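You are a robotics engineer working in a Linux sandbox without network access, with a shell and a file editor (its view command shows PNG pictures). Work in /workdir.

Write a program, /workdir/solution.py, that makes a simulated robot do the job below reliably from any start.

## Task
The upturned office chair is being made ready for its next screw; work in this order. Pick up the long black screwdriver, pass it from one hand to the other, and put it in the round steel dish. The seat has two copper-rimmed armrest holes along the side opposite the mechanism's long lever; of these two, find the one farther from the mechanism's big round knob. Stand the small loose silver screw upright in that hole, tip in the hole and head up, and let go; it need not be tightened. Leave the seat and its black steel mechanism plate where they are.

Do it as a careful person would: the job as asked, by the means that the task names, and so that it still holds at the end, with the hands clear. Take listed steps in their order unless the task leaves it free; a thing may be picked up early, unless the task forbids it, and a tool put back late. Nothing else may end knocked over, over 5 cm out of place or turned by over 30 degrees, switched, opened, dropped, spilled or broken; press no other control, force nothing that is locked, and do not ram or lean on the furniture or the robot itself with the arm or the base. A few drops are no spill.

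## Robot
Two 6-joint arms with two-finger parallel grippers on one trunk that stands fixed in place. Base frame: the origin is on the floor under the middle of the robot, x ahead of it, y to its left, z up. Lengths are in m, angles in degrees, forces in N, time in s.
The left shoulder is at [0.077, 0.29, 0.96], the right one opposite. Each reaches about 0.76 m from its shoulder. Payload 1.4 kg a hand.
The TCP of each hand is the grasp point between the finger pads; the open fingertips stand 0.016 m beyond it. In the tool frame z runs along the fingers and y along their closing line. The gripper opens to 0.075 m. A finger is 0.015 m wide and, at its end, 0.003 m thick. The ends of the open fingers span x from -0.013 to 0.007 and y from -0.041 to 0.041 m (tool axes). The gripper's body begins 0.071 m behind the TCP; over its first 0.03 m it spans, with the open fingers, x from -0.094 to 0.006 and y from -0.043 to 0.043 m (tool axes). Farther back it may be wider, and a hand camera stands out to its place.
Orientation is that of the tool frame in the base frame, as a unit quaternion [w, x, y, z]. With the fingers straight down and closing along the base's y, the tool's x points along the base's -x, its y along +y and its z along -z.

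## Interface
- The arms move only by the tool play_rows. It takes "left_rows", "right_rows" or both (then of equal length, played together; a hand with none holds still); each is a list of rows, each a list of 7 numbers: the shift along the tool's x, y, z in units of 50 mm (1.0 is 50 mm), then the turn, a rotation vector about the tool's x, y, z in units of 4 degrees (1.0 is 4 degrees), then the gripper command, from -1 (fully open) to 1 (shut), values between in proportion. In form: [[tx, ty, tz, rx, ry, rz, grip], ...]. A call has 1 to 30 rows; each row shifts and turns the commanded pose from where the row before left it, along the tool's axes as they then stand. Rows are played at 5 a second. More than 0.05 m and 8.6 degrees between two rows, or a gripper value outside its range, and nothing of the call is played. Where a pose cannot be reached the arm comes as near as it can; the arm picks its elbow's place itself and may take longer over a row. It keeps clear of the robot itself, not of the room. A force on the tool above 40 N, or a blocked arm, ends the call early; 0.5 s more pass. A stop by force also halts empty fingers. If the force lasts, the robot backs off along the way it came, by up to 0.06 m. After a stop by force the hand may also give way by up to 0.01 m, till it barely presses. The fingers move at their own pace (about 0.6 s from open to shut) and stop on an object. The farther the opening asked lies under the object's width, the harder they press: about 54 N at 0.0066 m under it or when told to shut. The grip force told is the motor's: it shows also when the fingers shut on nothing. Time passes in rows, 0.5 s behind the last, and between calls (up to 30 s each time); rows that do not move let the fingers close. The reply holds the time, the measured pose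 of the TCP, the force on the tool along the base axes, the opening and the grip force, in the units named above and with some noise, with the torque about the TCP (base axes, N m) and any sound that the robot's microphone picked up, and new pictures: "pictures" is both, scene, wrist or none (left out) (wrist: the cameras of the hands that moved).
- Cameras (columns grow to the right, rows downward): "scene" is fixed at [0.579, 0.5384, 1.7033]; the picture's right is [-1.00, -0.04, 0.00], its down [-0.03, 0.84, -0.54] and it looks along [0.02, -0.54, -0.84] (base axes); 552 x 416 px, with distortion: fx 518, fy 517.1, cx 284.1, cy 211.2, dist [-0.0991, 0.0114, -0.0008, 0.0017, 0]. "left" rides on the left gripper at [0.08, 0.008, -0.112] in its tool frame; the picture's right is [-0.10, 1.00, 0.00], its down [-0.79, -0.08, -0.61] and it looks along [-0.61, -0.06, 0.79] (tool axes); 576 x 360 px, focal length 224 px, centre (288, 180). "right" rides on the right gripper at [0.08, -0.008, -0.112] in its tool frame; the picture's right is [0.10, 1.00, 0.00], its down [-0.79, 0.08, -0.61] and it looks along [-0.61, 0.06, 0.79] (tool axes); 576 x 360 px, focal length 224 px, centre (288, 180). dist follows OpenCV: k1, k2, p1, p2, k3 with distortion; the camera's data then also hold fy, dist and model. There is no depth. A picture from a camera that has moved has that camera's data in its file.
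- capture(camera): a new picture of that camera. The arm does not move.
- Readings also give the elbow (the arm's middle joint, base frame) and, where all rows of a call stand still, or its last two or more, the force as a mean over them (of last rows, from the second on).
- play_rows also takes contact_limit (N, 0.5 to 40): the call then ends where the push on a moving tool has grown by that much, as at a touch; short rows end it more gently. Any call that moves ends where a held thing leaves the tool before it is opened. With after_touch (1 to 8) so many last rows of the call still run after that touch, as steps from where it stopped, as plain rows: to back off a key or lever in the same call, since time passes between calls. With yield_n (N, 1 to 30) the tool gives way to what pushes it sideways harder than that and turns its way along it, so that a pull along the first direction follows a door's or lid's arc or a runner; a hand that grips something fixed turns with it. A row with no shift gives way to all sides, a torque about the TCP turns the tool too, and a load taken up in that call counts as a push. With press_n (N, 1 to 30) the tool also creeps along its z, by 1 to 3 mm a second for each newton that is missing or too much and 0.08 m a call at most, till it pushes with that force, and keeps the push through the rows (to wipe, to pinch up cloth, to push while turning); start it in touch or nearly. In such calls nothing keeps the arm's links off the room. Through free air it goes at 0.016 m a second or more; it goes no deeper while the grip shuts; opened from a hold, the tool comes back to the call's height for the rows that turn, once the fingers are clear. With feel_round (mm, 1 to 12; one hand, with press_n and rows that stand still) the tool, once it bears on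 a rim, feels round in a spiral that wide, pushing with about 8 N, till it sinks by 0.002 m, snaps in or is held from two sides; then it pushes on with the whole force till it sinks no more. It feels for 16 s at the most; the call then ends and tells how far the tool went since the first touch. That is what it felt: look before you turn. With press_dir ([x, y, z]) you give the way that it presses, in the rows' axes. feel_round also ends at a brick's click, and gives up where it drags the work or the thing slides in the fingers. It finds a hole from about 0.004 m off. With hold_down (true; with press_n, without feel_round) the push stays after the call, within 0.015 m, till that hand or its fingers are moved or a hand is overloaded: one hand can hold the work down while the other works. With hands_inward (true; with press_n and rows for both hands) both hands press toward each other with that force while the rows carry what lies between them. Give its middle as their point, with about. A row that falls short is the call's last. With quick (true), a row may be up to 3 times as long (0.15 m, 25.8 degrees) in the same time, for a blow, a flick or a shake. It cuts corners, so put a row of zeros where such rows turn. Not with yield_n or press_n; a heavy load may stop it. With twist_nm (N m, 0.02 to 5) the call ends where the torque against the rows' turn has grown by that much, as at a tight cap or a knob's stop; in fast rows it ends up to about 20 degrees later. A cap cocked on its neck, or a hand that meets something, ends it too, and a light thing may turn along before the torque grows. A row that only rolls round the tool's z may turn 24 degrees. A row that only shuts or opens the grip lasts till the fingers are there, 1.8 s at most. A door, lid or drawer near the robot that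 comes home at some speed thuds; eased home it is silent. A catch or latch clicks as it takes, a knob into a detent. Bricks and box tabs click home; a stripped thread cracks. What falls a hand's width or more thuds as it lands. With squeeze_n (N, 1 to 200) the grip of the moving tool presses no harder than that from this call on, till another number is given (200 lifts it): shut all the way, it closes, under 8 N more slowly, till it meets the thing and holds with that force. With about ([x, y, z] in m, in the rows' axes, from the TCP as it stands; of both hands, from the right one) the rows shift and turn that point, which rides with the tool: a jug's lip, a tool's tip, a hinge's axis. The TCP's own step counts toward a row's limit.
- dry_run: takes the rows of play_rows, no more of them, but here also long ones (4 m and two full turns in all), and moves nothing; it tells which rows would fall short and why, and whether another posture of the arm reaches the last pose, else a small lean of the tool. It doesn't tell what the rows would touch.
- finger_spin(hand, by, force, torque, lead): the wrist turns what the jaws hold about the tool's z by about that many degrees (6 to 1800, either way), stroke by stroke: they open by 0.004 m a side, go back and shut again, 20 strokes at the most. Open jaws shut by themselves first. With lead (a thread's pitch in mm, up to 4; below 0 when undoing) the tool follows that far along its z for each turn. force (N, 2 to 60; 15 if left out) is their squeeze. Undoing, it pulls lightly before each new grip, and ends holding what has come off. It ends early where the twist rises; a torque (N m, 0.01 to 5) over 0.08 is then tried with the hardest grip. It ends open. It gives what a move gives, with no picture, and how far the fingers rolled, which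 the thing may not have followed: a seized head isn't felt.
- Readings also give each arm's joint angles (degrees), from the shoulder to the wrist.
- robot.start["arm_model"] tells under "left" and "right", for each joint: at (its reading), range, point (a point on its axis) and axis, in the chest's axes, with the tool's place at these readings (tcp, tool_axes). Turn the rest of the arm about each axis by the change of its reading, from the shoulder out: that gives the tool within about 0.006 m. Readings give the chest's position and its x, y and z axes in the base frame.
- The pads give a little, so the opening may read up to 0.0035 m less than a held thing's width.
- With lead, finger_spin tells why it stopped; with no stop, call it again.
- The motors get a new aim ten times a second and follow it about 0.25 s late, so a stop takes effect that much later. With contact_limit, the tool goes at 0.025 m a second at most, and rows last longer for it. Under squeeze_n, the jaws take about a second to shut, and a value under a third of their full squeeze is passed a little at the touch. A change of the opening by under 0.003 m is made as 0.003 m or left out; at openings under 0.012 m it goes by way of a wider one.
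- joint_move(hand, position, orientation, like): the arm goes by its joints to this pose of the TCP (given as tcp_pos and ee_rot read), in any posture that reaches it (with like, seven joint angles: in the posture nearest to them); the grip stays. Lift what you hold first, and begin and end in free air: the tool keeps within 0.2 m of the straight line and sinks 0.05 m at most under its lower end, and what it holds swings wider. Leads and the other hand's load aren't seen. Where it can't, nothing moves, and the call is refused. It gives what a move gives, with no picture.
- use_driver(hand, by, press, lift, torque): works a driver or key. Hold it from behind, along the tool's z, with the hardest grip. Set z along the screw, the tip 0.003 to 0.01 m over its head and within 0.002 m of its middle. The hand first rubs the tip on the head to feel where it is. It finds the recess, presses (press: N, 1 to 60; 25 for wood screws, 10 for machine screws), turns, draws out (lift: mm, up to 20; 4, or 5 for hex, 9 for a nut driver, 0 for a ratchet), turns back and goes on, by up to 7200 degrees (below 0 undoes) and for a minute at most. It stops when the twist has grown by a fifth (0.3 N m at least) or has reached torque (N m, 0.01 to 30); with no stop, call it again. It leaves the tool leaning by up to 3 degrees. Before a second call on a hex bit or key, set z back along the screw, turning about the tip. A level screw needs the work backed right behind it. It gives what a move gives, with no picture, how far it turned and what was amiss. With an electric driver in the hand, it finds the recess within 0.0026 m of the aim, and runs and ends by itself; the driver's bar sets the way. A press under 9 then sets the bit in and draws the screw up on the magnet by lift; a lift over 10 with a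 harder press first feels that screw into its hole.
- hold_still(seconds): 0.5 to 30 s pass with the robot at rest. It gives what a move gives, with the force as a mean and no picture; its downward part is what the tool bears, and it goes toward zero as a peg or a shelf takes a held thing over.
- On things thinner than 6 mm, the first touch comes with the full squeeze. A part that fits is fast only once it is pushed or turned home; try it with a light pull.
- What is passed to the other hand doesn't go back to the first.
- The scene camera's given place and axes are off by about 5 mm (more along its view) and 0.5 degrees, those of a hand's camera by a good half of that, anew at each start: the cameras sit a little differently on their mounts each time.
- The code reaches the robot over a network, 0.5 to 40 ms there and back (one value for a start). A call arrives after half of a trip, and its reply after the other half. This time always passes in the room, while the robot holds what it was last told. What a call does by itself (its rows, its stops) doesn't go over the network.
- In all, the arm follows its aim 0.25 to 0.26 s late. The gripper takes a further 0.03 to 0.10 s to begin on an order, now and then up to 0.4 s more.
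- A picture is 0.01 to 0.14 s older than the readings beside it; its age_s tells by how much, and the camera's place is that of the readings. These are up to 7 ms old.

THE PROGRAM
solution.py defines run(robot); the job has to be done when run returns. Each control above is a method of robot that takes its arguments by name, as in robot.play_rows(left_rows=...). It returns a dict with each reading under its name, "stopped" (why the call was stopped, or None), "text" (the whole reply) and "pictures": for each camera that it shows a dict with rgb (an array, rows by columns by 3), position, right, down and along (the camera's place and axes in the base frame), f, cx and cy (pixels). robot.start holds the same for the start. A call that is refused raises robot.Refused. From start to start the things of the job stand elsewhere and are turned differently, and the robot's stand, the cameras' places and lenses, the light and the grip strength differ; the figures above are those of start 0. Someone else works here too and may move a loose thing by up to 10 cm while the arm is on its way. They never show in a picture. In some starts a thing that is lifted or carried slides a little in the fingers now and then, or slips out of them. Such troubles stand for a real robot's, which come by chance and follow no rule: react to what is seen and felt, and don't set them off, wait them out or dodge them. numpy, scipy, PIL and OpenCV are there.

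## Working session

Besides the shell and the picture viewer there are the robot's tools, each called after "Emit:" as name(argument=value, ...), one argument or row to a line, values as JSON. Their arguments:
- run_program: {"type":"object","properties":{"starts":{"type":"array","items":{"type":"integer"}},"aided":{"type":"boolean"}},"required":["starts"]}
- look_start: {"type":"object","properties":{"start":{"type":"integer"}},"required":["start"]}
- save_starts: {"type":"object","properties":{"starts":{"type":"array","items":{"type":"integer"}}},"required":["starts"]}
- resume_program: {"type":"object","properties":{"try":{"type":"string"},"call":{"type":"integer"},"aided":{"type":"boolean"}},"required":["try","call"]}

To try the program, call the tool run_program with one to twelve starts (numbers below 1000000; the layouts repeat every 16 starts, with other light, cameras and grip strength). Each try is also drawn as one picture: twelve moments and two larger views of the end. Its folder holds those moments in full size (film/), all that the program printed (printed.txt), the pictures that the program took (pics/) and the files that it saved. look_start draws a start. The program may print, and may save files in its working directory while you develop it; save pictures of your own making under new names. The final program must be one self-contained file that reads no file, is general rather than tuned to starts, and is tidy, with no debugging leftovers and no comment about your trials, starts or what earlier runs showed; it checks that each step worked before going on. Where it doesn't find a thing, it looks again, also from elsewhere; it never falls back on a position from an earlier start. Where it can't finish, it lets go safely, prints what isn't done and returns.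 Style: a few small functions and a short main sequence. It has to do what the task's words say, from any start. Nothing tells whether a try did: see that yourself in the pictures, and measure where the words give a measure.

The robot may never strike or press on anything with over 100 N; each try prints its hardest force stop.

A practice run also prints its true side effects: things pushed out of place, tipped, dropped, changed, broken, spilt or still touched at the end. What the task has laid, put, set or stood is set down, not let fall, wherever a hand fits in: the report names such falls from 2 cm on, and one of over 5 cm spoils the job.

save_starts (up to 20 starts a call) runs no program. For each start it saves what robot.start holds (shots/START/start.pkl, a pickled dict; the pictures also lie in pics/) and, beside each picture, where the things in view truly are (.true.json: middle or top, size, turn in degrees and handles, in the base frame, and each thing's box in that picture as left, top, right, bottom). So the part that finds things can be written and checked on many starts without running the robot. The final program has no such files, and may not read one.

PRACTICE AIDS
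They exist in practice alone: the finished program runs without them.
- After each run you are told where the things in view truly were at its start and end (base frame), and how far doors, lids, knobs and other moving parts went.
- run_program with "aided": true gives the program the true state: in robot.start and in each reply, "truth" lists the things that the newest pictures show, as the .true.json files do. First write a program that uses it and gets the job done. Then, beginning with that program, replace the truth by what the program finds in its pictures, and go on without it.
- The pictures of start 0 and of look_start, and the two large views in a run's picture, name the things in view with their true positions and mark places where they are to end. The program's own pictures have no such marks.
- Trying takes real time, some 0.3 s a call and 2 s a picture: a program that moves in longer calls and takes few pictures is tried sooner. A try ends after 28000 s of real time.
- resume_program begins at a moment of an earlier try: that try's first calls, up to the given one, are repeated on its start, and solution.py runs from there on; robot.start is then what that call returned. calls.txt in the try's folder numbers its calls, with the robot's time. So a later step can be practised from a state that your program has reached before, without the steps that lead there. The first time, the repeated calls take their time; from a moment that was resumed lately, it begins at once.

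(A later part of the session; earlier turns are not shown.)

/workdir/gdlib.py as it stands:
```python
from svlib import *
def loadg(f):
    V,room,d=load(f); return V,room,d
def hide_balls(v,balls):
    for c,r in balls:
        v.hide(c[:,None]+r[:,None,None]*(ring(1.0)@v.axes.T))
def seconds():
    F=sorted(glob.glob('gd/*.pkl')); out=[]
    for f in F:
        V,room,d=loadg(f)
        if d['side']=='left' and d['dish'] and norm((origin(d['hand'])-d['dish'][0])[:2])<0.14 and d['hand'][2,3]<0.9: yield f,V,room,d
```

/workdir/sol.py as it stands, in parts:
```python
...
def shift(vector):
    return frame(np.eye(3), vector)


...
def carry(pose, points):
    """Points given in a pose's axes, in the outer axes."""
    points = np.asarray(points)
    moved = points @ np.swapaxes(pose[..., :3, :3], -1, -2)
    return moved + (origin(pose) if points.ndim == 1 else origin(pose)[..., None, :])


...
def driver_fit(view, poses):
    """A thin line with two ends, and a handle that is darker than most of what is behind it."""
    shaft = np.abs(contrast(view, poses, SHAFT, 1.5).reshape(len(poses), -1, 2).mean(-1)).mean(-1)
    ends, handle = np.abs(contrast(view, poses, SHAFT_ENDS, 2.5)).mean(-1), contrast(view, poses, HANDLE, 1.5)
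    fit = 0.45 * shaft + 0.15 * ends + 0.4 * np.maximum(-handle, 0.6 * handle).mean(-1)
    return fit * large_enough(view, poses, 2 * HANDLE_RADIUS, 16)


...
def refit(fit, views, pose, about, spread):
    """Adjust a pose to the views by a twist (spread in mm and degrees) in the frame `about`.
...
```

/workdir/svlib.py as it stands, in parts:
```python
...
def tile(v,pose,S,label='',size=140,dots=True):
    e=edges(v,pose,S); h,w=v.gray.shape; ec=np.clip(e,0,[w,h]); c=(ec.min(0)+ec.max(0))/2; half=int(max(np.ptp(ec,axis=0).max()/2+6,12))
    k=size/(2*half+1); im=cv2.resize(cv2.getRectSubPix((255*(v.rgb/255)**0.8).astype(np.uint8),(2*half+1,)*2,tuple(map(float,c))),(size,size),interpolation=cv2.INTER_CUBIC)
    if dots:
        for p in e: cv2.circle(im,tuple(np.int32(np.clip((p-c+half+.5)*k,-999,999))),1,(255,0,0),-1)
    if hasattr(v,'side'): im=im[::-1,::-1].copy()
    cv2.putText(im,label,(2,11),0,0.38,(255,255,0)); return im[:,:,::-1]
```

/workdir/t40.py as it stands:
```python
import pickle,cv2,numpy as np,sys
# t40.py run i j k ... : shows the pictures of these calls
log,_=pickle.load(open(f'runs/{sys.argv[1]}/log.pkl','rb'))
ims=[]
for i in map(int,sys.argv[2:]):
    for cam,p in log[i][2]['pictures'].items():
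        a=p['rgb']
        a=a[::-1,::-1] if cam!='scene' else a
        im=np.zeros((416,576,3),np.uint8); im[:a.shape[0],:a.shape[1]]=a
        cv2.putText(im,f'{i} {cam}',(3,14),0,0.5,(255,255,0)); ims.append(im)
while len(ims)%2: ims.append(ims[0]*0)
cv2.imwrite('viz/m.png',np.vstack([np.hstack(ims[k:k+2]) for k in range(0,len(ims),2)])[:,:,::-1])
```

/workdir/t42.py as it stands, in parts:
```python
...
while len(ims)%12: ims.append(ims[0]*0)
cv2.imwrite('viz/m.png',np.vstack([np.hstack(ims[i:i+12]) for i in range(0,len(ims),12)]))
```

```bash
cd /workdir; cat > t47.py <<'E'
from gdlib import *
import sys
ims=[]; E=[]
F=sorted(glob.glob('ho/*.pkl'))
state={}
for f in F:
    V,room,d=loadg(f); run=f[3:-8]
    first=run not in state or int(f[-7:-4])-state[run][0]>8
    prior=d['giver']@d['held'] if first else state[run][1]
    t=d['driver'][0]
    # the scene without what is nearer than the driver
    near=[(c[m],r[m]) for c,r in d['balls'] for m in [norm(c-V[1].pos,axis=1)<norm(t-V[1].pos)-0.06]]
    hide_balls(V[1],near)
    new,fit=refit(driver_fit,V[1:],prior,prior@shift(X*0.1),[2,4,4,0,2,2])
    state[run]=int(f[-7:-4]),new
    e=lambda p:(carry(p,X*0.093)-t)@p[:3,:3]/MM
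    g=lambda p:(carry(p,X*0.159)-carry(d['after'],X*0.159))@p[:3,:3]/MM
    fs=lambda p:np.array([driver_fit(v,p[None])[0] for v in V])
    print(f[3:-4].replace('_start',':'),'old',e(d['after']).round(1),fs(d['after']),'new',e(new).round(1),fs(new),'grip',g(new).round(1))
    E.append([e(d['after']),e(new)])
    if not first: ims+=[tile(V[2],p,np.r_[HANDLE,SHAFT],f[12:-4]+n,150) for p,n in ((d['after'],' old'),(new,' new'))]
E=np.array(E); print(np.sqrt((E**2).mean(0)),np.abs(E).max(0))
while len(ims)%12: ims.append(ims[0]*0)
cv2.imwrite('viz/m.png',np.vstack([np.hstack(ims[i:i+12]) for i in range(0,len(ims),12)]))
E
python3 t47.py | sed 's/  */ /g; s/\[ /[/g; s/ \]/]/g'
```

```text
034:154_030 old [-4.3 -1.4 0.2] [0.51 0.71 0.8] new [-2.4 1.5 0.4] [0.2 0.72 0.85] grip [2. 2.7 -0.2]
034:154_033 old [-3.8 -2.9 -0.1] [0.47 0.45 0.9] new [-3.2 -0.6 -0.2] [0.3 0.49 0.96] grip [0.6 1.6 0.1]
034:156_032 old [0.7 0.5 6.1] [0.55 0.58 0.64] new [0.3 1.3 2.] [0.43 0.56 0.88] grip [0. 3.2 -7.6]
034:156_035 old [-0.9 0.5 6.3] [0.55 0.59 0.84] new [-0.3 1.1 1.9] [0.45 0.56 0.91] grip [1.3 1.5 -8.8]
034:166_031 old [0.7 -1.4 1.2] [0.5 0.74 0.79] new [0.2 -0.8 1.1] [0.29 0.74 0.83] grip [-0.4 2.4 0.1]
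034:166_034 old [1.1 -1.4 0.2] [0.49 0.59 0.88] new [0.1 -1.2 0.2] [0.32 0.61 0.95] grip [-0.9 2.7 -0.2]
034:167_052 old [0.9 0.2 0.4] [0.62 0.62 0.8] new [0.2 0.2 0.1] [0.58 0.65 0.8] grip [-0.7 -0.5 0.2]
034:167_055 old [0.7 -0.6 1.1] [0.62 0.5 0.88] new [-0.1 -0.7 0.6] [0.43 0.56 0.93] grip [-0.8 1.5 0.1]
034:168_035 old [-1.8 -1.1 2.1] [0.59 0.77 0.88] new [-1.8 -1.7 1.7] [0.48 0.77 0.89] grip [0.1 -0.9 -0.3]
034:168_038 old [-2.2 -0.9 1.7] [0.59 0.74 0.87] new [-1.6 -2.5 1.5] [0.45 0.75 0.94] grip [0.5 -0.2 0.2]
034:170_055 old [-0.6 -3.9 -1.6] [0.59 0.61 0.85] new [0.2 0.2 0.9] [0.21 0.64 0.94] grip [0.7 2.9 1.]
034:170_057 old [-0.6 -4.1 -2.1] [0.62 0.56 0.79] new [0.5 1.1 2.] [0.25 0.65 0.94] grip [1.1 5.4 2.2]
034:171_032 old [-1.4 -0.2 0.4] [0.51 0.61 0.86] new [0.1 0.9 0.4] [0.28 0.62 0.88] grip [1.5 1. -0.2]
034:171_035 old [-1.1 -0.1 1.] [0.52 0.56 0.88] new [0.8 -0.6 0.6] [0.36 0.6 0.9] grip [1.9 1.1 -0.2]
035:172_031 old [3.1 0. 1.1] [0.36 0.63 0.84] new [2.5 0.2 1.1] [0.34 0.63 0.84] grip [-0.6 -0.1 0.1]
035:172_034 old [1.4 -0.4 1.2] [0.37 0.62 0.91] new [2.5 0.5 1.4] [0.3 0.64 0.9] grip [1.2 -1.6 -0.3]
035:173_030 old [-0.4 -0.9 -0.5] [0.53 0.69 0.95] new [-0.2 -1. -0.6] [0.51 0.69 0.97] grip [0.2 0.8 0.3]
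035:173_032 old [-0.5 -1.6 0.3] [0.55 0.69 0.86] new [-0.3 -1.7 0.3] [0.53 0.69 0.87] grip [0.2 -0. -0.1]
035:174_030 old [-1.9 -0. 2.4] [0.61 0.66 0.8] new [-2. -1.3 2.4] [0.42 0.7 0.84] grip [-0.1 -2.7 -0.2]
035:174_033 old [-1.2 -0.6 2.9] [0.67 0.7 0.8] new [-1.8 -3.3 0.7] [0.41 0.7 0.83] grip [-0.4 -6.4 -3.4]
035:175_031 old [-2. -0.7 2.8] [0.63 0.69 0.74] new [-1.8 0.2 2.7] [0.38 0.71 0.82] grip [0.3 2.9 1.5]
035:175_033 old [-3.6 -0.6 4.5] [0.62 0.62 0.87] new [-1. 0.7 3.1] [0.34 0.68 0.96] grip [2.7 4.8 0.3]
035:176_033 old [2.2 -1.1 1.2] [0.51 0.59 0.79] new [2. 0.3 1.3] [0.35 0.59 0.82] grip [-0.2 3.1 0.5]
035:176_036 old [2.3 -0.8 0.6] [0.46 0.47 0.94] new [0.7 -0. 0.5] [0.35 0.52 0.96] grip [-1.6 0.2 0.4]
035:177_055 old [1.9 -1.2 0.5] [0.5 0.8 0.81] new [0.5 1.5 1.] [0.29 0.78 0.91] grip [-1.3 2.2 0.4]
035:177_059 old [0.3 -1.4 0.2] [0.43 0.78 0.96] new [1.8 -0.3 0.7] [0.27 0.79 0.96] grip [1.5 -0.2 -0.]
035:178_032 old [1.2 0.5 -1.4] [0.57 0.54 0.88] new [0.6 1.6 -1.1] [0.36 0.56 0.91] grip [-0.7 1.6 0.6]
035:178_034 old [0.5 0.2 -1.7] [0.55 0.56 0.95] new [0.3 0.4 -1.2] [0.53 0.56 0.96] grip [-0.2 0. 0.]
035:179_031 old [-2.7 -0.7 -0.1] [0.6 0.78 0.7] new [-1.5 0.6 0.6] [0.28 0.77 0.76] grip [1.2 1.5 0.4]
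035:179_033 old [-3.2 -1.7 -0.4] [0.61 0.56 0.82] new [-0.6 1.3 2.2] [0.34 0.56 0.93] grip [2.6 2.9 2.1]
035:180_033 old [-3. -0.1 1.] [0.57 0.3 0.89] new [-2.9 0. 0.8] [0.46 0.41 0.89] grip [0.1 0.9 -0.7]
035:180_035 old [-3. -1. 1.6] [0.56 0.13 0.91] new [-2.8 -1.9 2.4] [0.47 0.13 0.96] grip [0.3 1.4 0.2]
035:182_028 old [0.6 -0.4 0.5] [0.52 0.59 0.79] new [0.6 2.3 0.8] [0.27 0.59 0.83] grip [0.1 3. -0.6]
035:182_032 old [0.6 -0.5 -0.] [0.5 0.42 0.89] new [-0.2 -1. 0.4] [0.37 0.44 0.94] grip [-0.7 2.5 0.3]
035:183_032 old [2.3 -0.7 1.2] [0.6 0.59 0.86] new [2.5 -1.3 1.] [0.54 0.57 0.89] grip [0.2 -1.4 -0.9]
035:183_034 old [2.4 -0.4 1.6] [0.61 0.6 0.88] new [3.2 1.5 1.8] [0.31 0.6 0.93] grip [0.7 1.5 0.2]
036:161_029 old [0.2 -1. -0.1] [0.55 0.72 0.8] new [1. 2. 0.2] [0.31 0.73 0.84] grip [0.8 3.5 -0.1]
036:161_033 old [-0.3 -1.9 0.2] [0.53 0.59 0.92] new [-0.3 -0.7 -0.5] [0.34 0.61 0.96] grip [0.1 1.9 -0.8]
036:181_035 old [0.9 -1.9 0.6] [0.56 0.82 0.78] new [2.2 -0.6 1.1] [0.33 0.83 0.83] grip [1.4 2.2 0.2]
036:181_038 old [1. -2. 0.2] [0.56 0.7 0.86] new [2.6 0.7 0.9] [0.27 0.71 0.95] grip [1.7 3.3 1.]
037:184_030 old [-3. -1.2 0.8] [0.54 0.61 0.9] new [-0.7 0.4 1.1] [0.28 0.63 0.93] grip [2.3 0.8 -0.1]
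037:184_032 old [-2.1 -1.3 0.8] [0.52 0.49 0.91] new [-2.4 -0.3 0.9] [0.48 0.51 0.92] grip [-0.3 1.5 0.3]
037:186_030 old [-6.2 -0.6 1.2] [0.57 0.15 0.82] new [-5.2 -0.6 1.6] [0.36 0.21 0.85] grip [1. -1.9 0.2]
037:186_032 old [-6.3 -1. 0.1] [0.57 0. 0.9] new [-5.5 -0.2 -0.5] [0.41 0. 0.94] grip [0.8 0.8 -0.4]
037:187_031 old [0.2 -0.3 0.2] [0.55 0.76 0.84] new [1.9 0.6 1.4] [0.4 0.77 0.86] grip [1.7 2.4 0.1]
037:187_033 old [-0.1 -0.3 0.7] [0.54 0.61 0.8] new [2.3 1.7 2.3] [0.34 0.61 0.91] grip [2.4 3.7 1.9]
037:188_031 old [0.3 0.9 0.4] [0.48 0.69 0.85] new [0.3 3.1 0.4] [0.28 0.71 0.86] grip [0. 1. -0.5]
037:188_033 old [0.2 -0.3 0.4] [0.47 0.48 0.88] new [-0.9 0.7 -0.5] [0.35 0.5 0.9] grip [-1.1 -0. 0.1]
037:189_030 old [-0.9 0.3 -0.2] [0.52 0. 0.95] new [-1.3 -1. 0.2] [0.36 0. 0.98] grip [-0.4 -0.2 0.9]
037:189_032 old [-0.7 1.5 -2.6] [0.4 0. 0.86] new [-0.4 3.2 -3.7] [0.27 0. 0.92] grip [0.3 0.7 -1.4]
037:190_031 old [-4.7 -3.2 0.3] [0.46 0.65 0.82] new [-3.9 -2.4 0.9] [0.36 0.64 0.87] grip [0.8 1.1 -0.1]
037:190_034 old [-4.8 -3.1 -0.] [0.46 0.54 0.83] new [-5.7 -0.1 0.6] [0.32 0.56 0.91] grip [-0.9 4.3 1.]
037:191_033 old [-4.4 -1.4 -0.6] [0.64 0.6 0.94] new [-1.4 -1.7 -0.2] [0.47 0.66 0.93] grip [3. 0.4 0.3]
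037:191_035 old [-6.3 -1.2 2.6] [0.62 0.63 0.83] new [-1.9 0.3 2.] [0.42 0.67 0.94] grip [4.6 4.4 -0.3]
037:197_030 old [0.6 -1.7 1.2] [0.51 0.74 0.76] new [0.4 0.6 1.4] [0.22 0.74 0.81] grip [-0.1 -0.2 -0.]
037:197_032 old [-0.5 -1.6 0.5] [0.52 0.72 0.88] new [0.2 0.9 0.6] [0.24 0.7 0.94] grip [0.7 0.6 0.2]
037:202_031 old [0.5 -0.8 0.7] [0.56 0.56 0.81] new [0.7 0.4 0.4] [0.41 0.57 0.85] grip [0.3 2. -0.7]
037:202_033 old [-0.3 -1.5 -0.8] [0.51 0.57 0.92] new [-0.3 -0.8 -0.8] [0.43 0.57 0.96] grip [0. 1.6 0.2]
037:207_030 old [-0.7 -0.9 -0.] [0.55 0.75 0.91] new [-1. -1.1 -0.4] [0.53 0.77 0.92] grip [-0.3 -0. -0.]
037:207_032 old [-0.9 0. 0.2] [0.48 0.43 0.97] new [-1.7 0.4 1.4] [0.37 0.51 0.97] grip [-0.8 2.1 2.9]
037:213_031 old [0.4 -0.9 0.6] [0.54 0.83 0.83] new [0.3 -0.6 0.5] [0.48 0.83 0.84] grip [-0. 0.4 0.]
037:213_033 old [0.3 -0.9 -1.1] [0.54 0.49 0.86] new [0.1 0.2 -1.2] [0.39 0.47 0.93] grip [-0.2 2.6 0.6]
037:218_031 old [-2. -0. -0.2] [0.48 0.79 0.81] new [-2.6 0.8 -0.1] [0.38 0.8 0.82] grip [-0.5 1.3 0.]
037:218_033 old [-1.9 -0. -0.5] [0.48 0.61 0.88] new [-3.1 0.5 -0.2] [0.29 0.64 0.91] grip [-1.2 2.3 0.2]
038:189_052 old [-0.5 -1.7 0.4] [0.46 0. 0.97] new [-1.7 -1.2 0.] [0.39 0. 0.98] grip [-1.2 1.1 -0.2]
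038:189_056 old [-0.8 -2.2 1.6] [0.47 0. 0.87] new [-1.6 -2.5 1.6] [0.45 0. 0.88] grip [-0.8 0.1 0.2]
038:207_029 old [-4.7 -0.8 0.6] [0.57 0.26 0.89] new [-1.2 0.5 0.3] [0.38 0.33 0.87] grip [3.5 0.8 0.5]
038:207_031 old [-4.9 -0.4 1.9] [0.42 0.12 0.96] new [-2.1 1.1 2.1] [0.31 0.12 0.97] grip [2.8 0.8 0.5]
038:221_029 old [2.5 -0.6 0.8] [0.5 0.67 0.89] new [2.9 0.3 1.1] [0.4 0.67 0.9] grip [0.4 -0.1 -0.2]
038:221_032 old [2.6 -0.7 1.1] [0.49 0.57 0.94] new [2.7 -0.9 1.1] [0.43 0.57 0.94] grip [0.2 -0.1 0.1]
038:222_031 old [1.3 0.6 1.9] [0.54 0.71 0.85] new [1.3 -1.1 0.6] [0.37 0.73 0.84] grip [-0. -1.7 0.2]
038:222_033 old [1.4 0.8 2.2] [0.54 0.71 0.81] new [1. -0.3 0.9] [0.37 0.72 0.9] grip [-0.4 1.2 0.9]
038:223_055 old [-0.5 -0.9 0.9] [0.53 0.78 0.84] new [-0.6 -0.6 1.] [0.45 0.78 0.86] grip [-0.1 0.2 -0.]
038:223_058 old [-1.6 -0.4 0.5] [0.53 0.77 0.96] new [-1. -0.6 0.4] [0.48 0.77 0.96] grip [0.6 -0.2 -0.3]
038:225_037 old [0.5 -1.5 -7.4] [0.52 0. 0.51] new [1.1 6.1 -8.2] [0.14 0. 0.8] grip [0.9 11.9 0.1]
038:225_040 old [0.6 -1.7 -7.7] [0.52 0. 0.61] new [0.4 8. -9.3] [0.12 0.02 0.89] grip [0.1 13.8 -1.1]
[[2.35 1.34 2.02]
 [1.94 1.68 1.91]] [[6.3 4.14 7.7]
 [5.68 8.02 9.28]]
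```

View /workdir/viz/m.png

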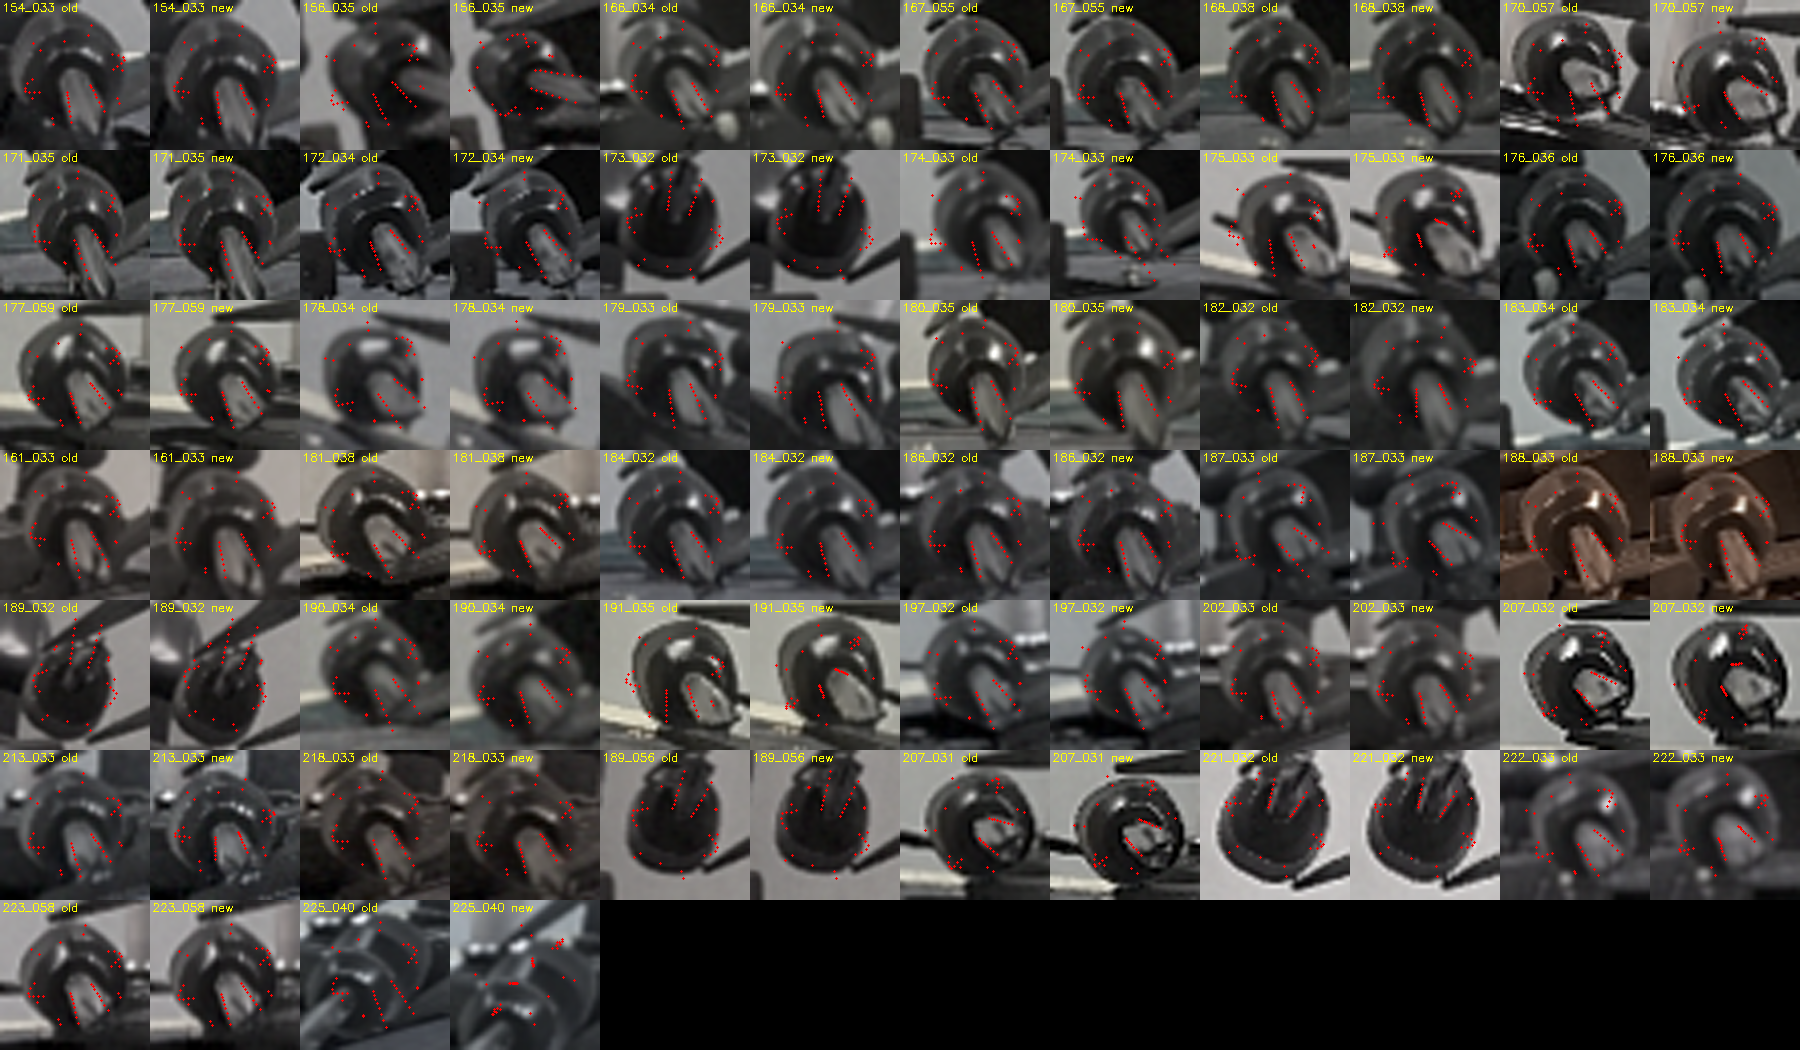

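```bash
cd /workdir; python3 t40.py 038_start225 30 37 40 52; cp viz/m.png viz/m2.png; python3 - <<'E'
from gdlib import *
for f in sorted(glob.glob('ho/038_start225*'))+sorted(glob.glob('ho/038_start223*')):
    V,room,d=loadg(f)
    for v in V[0],V[2]:
        print(f,v.side,v.marks_seen,v.twist[:3]/DEG,v.twist[3:]/MM,'sd',np.sqrt(np.diag(v.after))[:3]/DEG,np.sqrt(np.diag(v.after))[3:]/MM,getattr(v,'chosen',[None])[0])
E
```

```text
ho/038_start225_037.pkl right 24 [0.03 0.03 0.07] [ 0.33  1.26 -1.79] sd [0.22 0.17 0.11] [0.35 0.23 0.47] [8, 0, 9, 14, 2]
ho/038_start225_037.pkl left 72 [ 0.54 -0.38 -0.12] [ 0.46 -1.37 -2.6 ] sd [0.12 0.13 0.1 ] [0.47 0.41 0.46] [2, 14, 13, 15, 1, 4, 9, 6, 0, 16, 12, 7, 11]
ho/038_start225_040.pkl right 24 [0.03 0.03 0.07] [ 0.33  1.26 -1.79] sd [0.22 0.17 0.11] [0.35 0.23 0.47] [8, 0, 9, 14, 2]
ho/038_start225_040.pkl left 49 [-0.13 -0.15 -0.12] [ 0.49  0.53 -0.1 ] sd [0.13 0.18 0.13] [0.46 0.38 0.4 ] [1, 14, 6, 13, 4, 9, 15, 12, 0]
ho/038_start223_055.pkl right 24 [-0.4  -0.35 -0.81] [-0.44  1.89  1.37] sd [0.19 0.28 0.14] [0.36 0.21 0.27] [0, 14, 15, 12, 8]
ho/038_start223_055.pkl left 32 [-0.21 -0.06 -0.13] [ 0.21 -0.45  0.4 ] sd [0.18 0.25 0.18] [0.91 0.61 0.71] [0, 1, 14, 13, 6, 4]
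ho/038_start223_058.pkl right 24 [-0.4  -0.35 -0.81] [-0.44  1.89  1.37] sd [0.19 0.28 0.14] [0.36 0.21 0.27] [0, 14, 15, 12, 8]
ho/038_start223_058.pkl left 27 [ 0.04  0.14 -0.21] [ 0.53  0.04 -0.61] sd [0.16 0.23 0.18] [0.82 0.5  0.55] [6, 1, 0, 13, 4, 14]
```

```bash
cd /workdir; cat > t48.py <<'E'
from gdlib import *
import sys
ims=[]; E=[]
F=sorted(glob.glob('ho/*.pkl')); state={}; HIDE=int(sys.argv[1]); SP=eval(sys.argv[2])
for f in F:
    V,room,d=loadg(f); run=f[3:-8]
    first=run not in state or int(f[-7:-4])-state[run][0]>8
    prior=d['giver']@d['held'] if first else state[run][1]
    t=d['driver'][0]
    if HIDE: hide_balls(V[1],[(c[m],r[m]) for c,r in d['balls'] for m in [norm(c-V[1].pos,axis=1)<norm(t-V[1].pos)-0.06]])
    W=V if first else state[run][2]+V[2:]
    new,fit=refit(driver_fit,W,prior,d['giver']@shift(UP*0.005),SP)
    state[run]=int(f[-7:-4]),new,W
    e=lambda p:(carry(p,X*0.093)-t)@p[:3,:3]/MM
    g=lambda p:(carry(p,X*0.159)-carry(d['after'],X*0.159))@p[:3,:3]/MM
    fs=lambda p:np.array([driver_fit(v,p[None])[0] for v in W])
    if norm(g(new))>4 or norm(e(new))>5: print(f[3:-4].replace('_start',':'),'old',e(d['after']).round(1),fs(d['after']),'new',e(new).round(1),fs(new),'grip',g(new).round(1))
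    E.append([e(d['after']),e(new)])
    if not first: ims+=[tile(v,new,np.r_[HANDLE,SHAFT],f[12:-4],150) for v in W[2:]]
E=np.array(E); print(np.sqrt((E**2).mean(0)),np.abs(E).max(0))
while len(ims)%12: ims.append(ims[0]*0)
cv2.imwrite(f'viz/m{HIDE}.png',np.vstack([np.hstack(ims[i:i+12]) for i in range(0,len(ims),12)]))
E
export OMP_NUM_THREADS=1; (python3 t48.py 0 [3,2,3,1.5,6,1.5] > o1.txt &); python3 t48.py 1 [3,2,3,1.5,6,1.5] | sed 's/  */ /g; s/\[ /[/g; s/ \]/]/g'; sleep 3; echo; sed 's/  */ /g; s/\[ /[/g; s/ \]/]/g' o1.txt
```

```text
034:156_032 old [0.7 0.5 6.1] [0.55 0.58 0.64] new [0.4 0.3 1.7] [0.54 0.56 0.87] grip [0.5 -0.4 -10.]
034:156_035 old [-0.9 0.5 6.3] [0.55 0.59 0.63 0.84] new [-1.2 0.9 2.1] [0.49 0.54 0.87 0.9] grip [0.4 1.8 -9.1]
035:175_031 old [-2. -0.7 2.8] [0.63 0.69 0.74] new [-0.6 -1.1 0.4] [0.62 0.66 0.84] grip [1.5 -0.7 -4.]
035:175_033 old [-3.6 -0.6 4.5] [0.62 0.62 0.63 0.87] new [0. -0.5 0.5] [0.52 0.49 0.9 0.89] grip [3.8 0.8 -6.]
035:177_055 old [1.9 -1.2 0.5] [0.5 0.8 0.81] new [-2.6 -0.9 1.2] [0.56 0.77 0.83] grip [-4.5 -0.3 -0.2]
037:186_030 old [-6.2 -0.6 1.2] [0.57 0.15 0.82] new [-6.5 -0.7 1.6] [0.57 0.15 0.82] grip [-0.2 0. 0.1]
037:186_032 old [-6.3 -1. 0.1] [0.57 0.15 0.79 0.9] new [-6.1 -1. 0.8] [0.58 0.15 0.82 0.89] grip [0.2 0. 0.3]
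037:190_031 old [-4.7 -3.2 0.3] [0.46 0.65 0.82] new [-4.4 -3. 0.2] [0.46 0.66 0.82] grip [0.3 0.2 0.]
037:190_034 old [-4.8 -3.1 -0.] [0.46 0.65 0.77 0.83] new [-4.5 -3.1 0.3] [0.46 0.65 0.82 0.82] grip [0.2 0.2 0.3]
037:191_035 old [-6.3 -1.2 2.6] [0.62 0.63 0.74 0.83] new [-4.7 -1.4 0.4] [0.65 0.63 0.92 0.64] grip [1.7 -1.1 -4.4]
038:207_031 old [-4.9 -0.4 1.9] [0.42 0.27 0.81 0.96] new [-5. -0.4 1.5] [0.42 0.26 0.87 0.96] grip [-0.1 -0.5 -0.7]
038:225_037 old [0.5 -1.5 -7.4] [0.52 0. 0.51] new [-0.6 -0.7 2.7] [0.53 0. 0.78] grip [1.7 2.1 22.8]
038:225_040 old [0.6 -1.7 -7.7] [0.52 0. 0.48 0.61] new [-1. -0.9 2.9] [0.53 0. 0.77 0.77] grip [1.2 1.9 23.5]
[[2.35 1.34 2.02]
 [2.29 1.31 1.14]] [[6.3 4.14 7.7]
 [6.46 3.86 2.91]]

034:156_032 old [0.7 0.5 6.1] [0.55 0.58 0.64] new [0.4 0.3 1.7] [0.54 0.56 0.87] grip [0.5 -0.4 -10.]
034:156_035 old [-0.9 0.5 6.3] [0.55 0.59 0.63 0.84] new [-1.2 0.9 2.1] [0.49 0.54 0.87 0.9] grip [0.4 1.8 -9.1]
035:175_031 old [-2. -0.7 2.8] [0.63 0.69 0.74] new [-0.6 -1.1 0.4] [0.62 0.66 0.84] grip [1.5 -0.7 -4.]
035:175_033 old [-3.6 -0.6 4.5] [0.62 0.62 0.63 0.87] new [0. -0.5 0.5] [0.52 0.49 0.9 0.89] grip [3.8 0.8 -6.]
035:177_055 old [1.9 -1.2 0.5] [0.5 0.8 0.81] new [-2.6 -0.9 1.2] [0.56 0.77 0.83] grip [-4.5 -0.3 -0.2]
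037:186_030 old [-6.2 -0.6 1.2] [0.57 0.79 0.82] new [-6.2 -0.6 1.2] [0.57 0.79 0.82] grip [0. -0.1 -0.1]
037:186_032 old [-6.3 -1. 0.1] [0.57 0.8 0.79 0.9] new [-5.8 -1.1 0.5] [0.57 0.79 0.81 0.89] grip [0.5 -0. 0.]
037:190_031 old [-4.7 -3.2 0.3] [0.46 0.65 0.82] new [-4.4 -3. 0.2] [0.46 0.66 0.82] grip [0.3 0.2 0.]
037:190_034 old [-4.8 -3.1 -0.] [0.46 0.65 0.77 0.83] new [-4.5 -3.1 0.3] [0.46 0.65 0.82 0.82] grip [0.2 0.2 0.3]
037:191_035 old [-6.3 -1.2 2.6] [0.62 0.63 0.74 0.83] new [-4.7 -1.4 0.4] [0.65 0.63 0.92 0.64] grip [1.7 -1.1 -4.4]
038:225_037 old [0.5 -1.5 -7.4] [0.52 0.22 0.51] new [-2.4 -0.7 3.1] [0.52 0.14 0.8] grip [-0.3 2. 23.]
038:225_040 old [0.6 -1.7 -7.7] [0.52 0.22 0.48 0.61] new [-1.3 -1. 2.8] [0.52 0.14 0.78 0.76] grip [0.9 1.2 23.5]
[[2.35 1.34 2.02]
 [2.27 1.3 1.12]] [[6.3 4.14 7.7]
 [6.23 3.86 3.09]]
```

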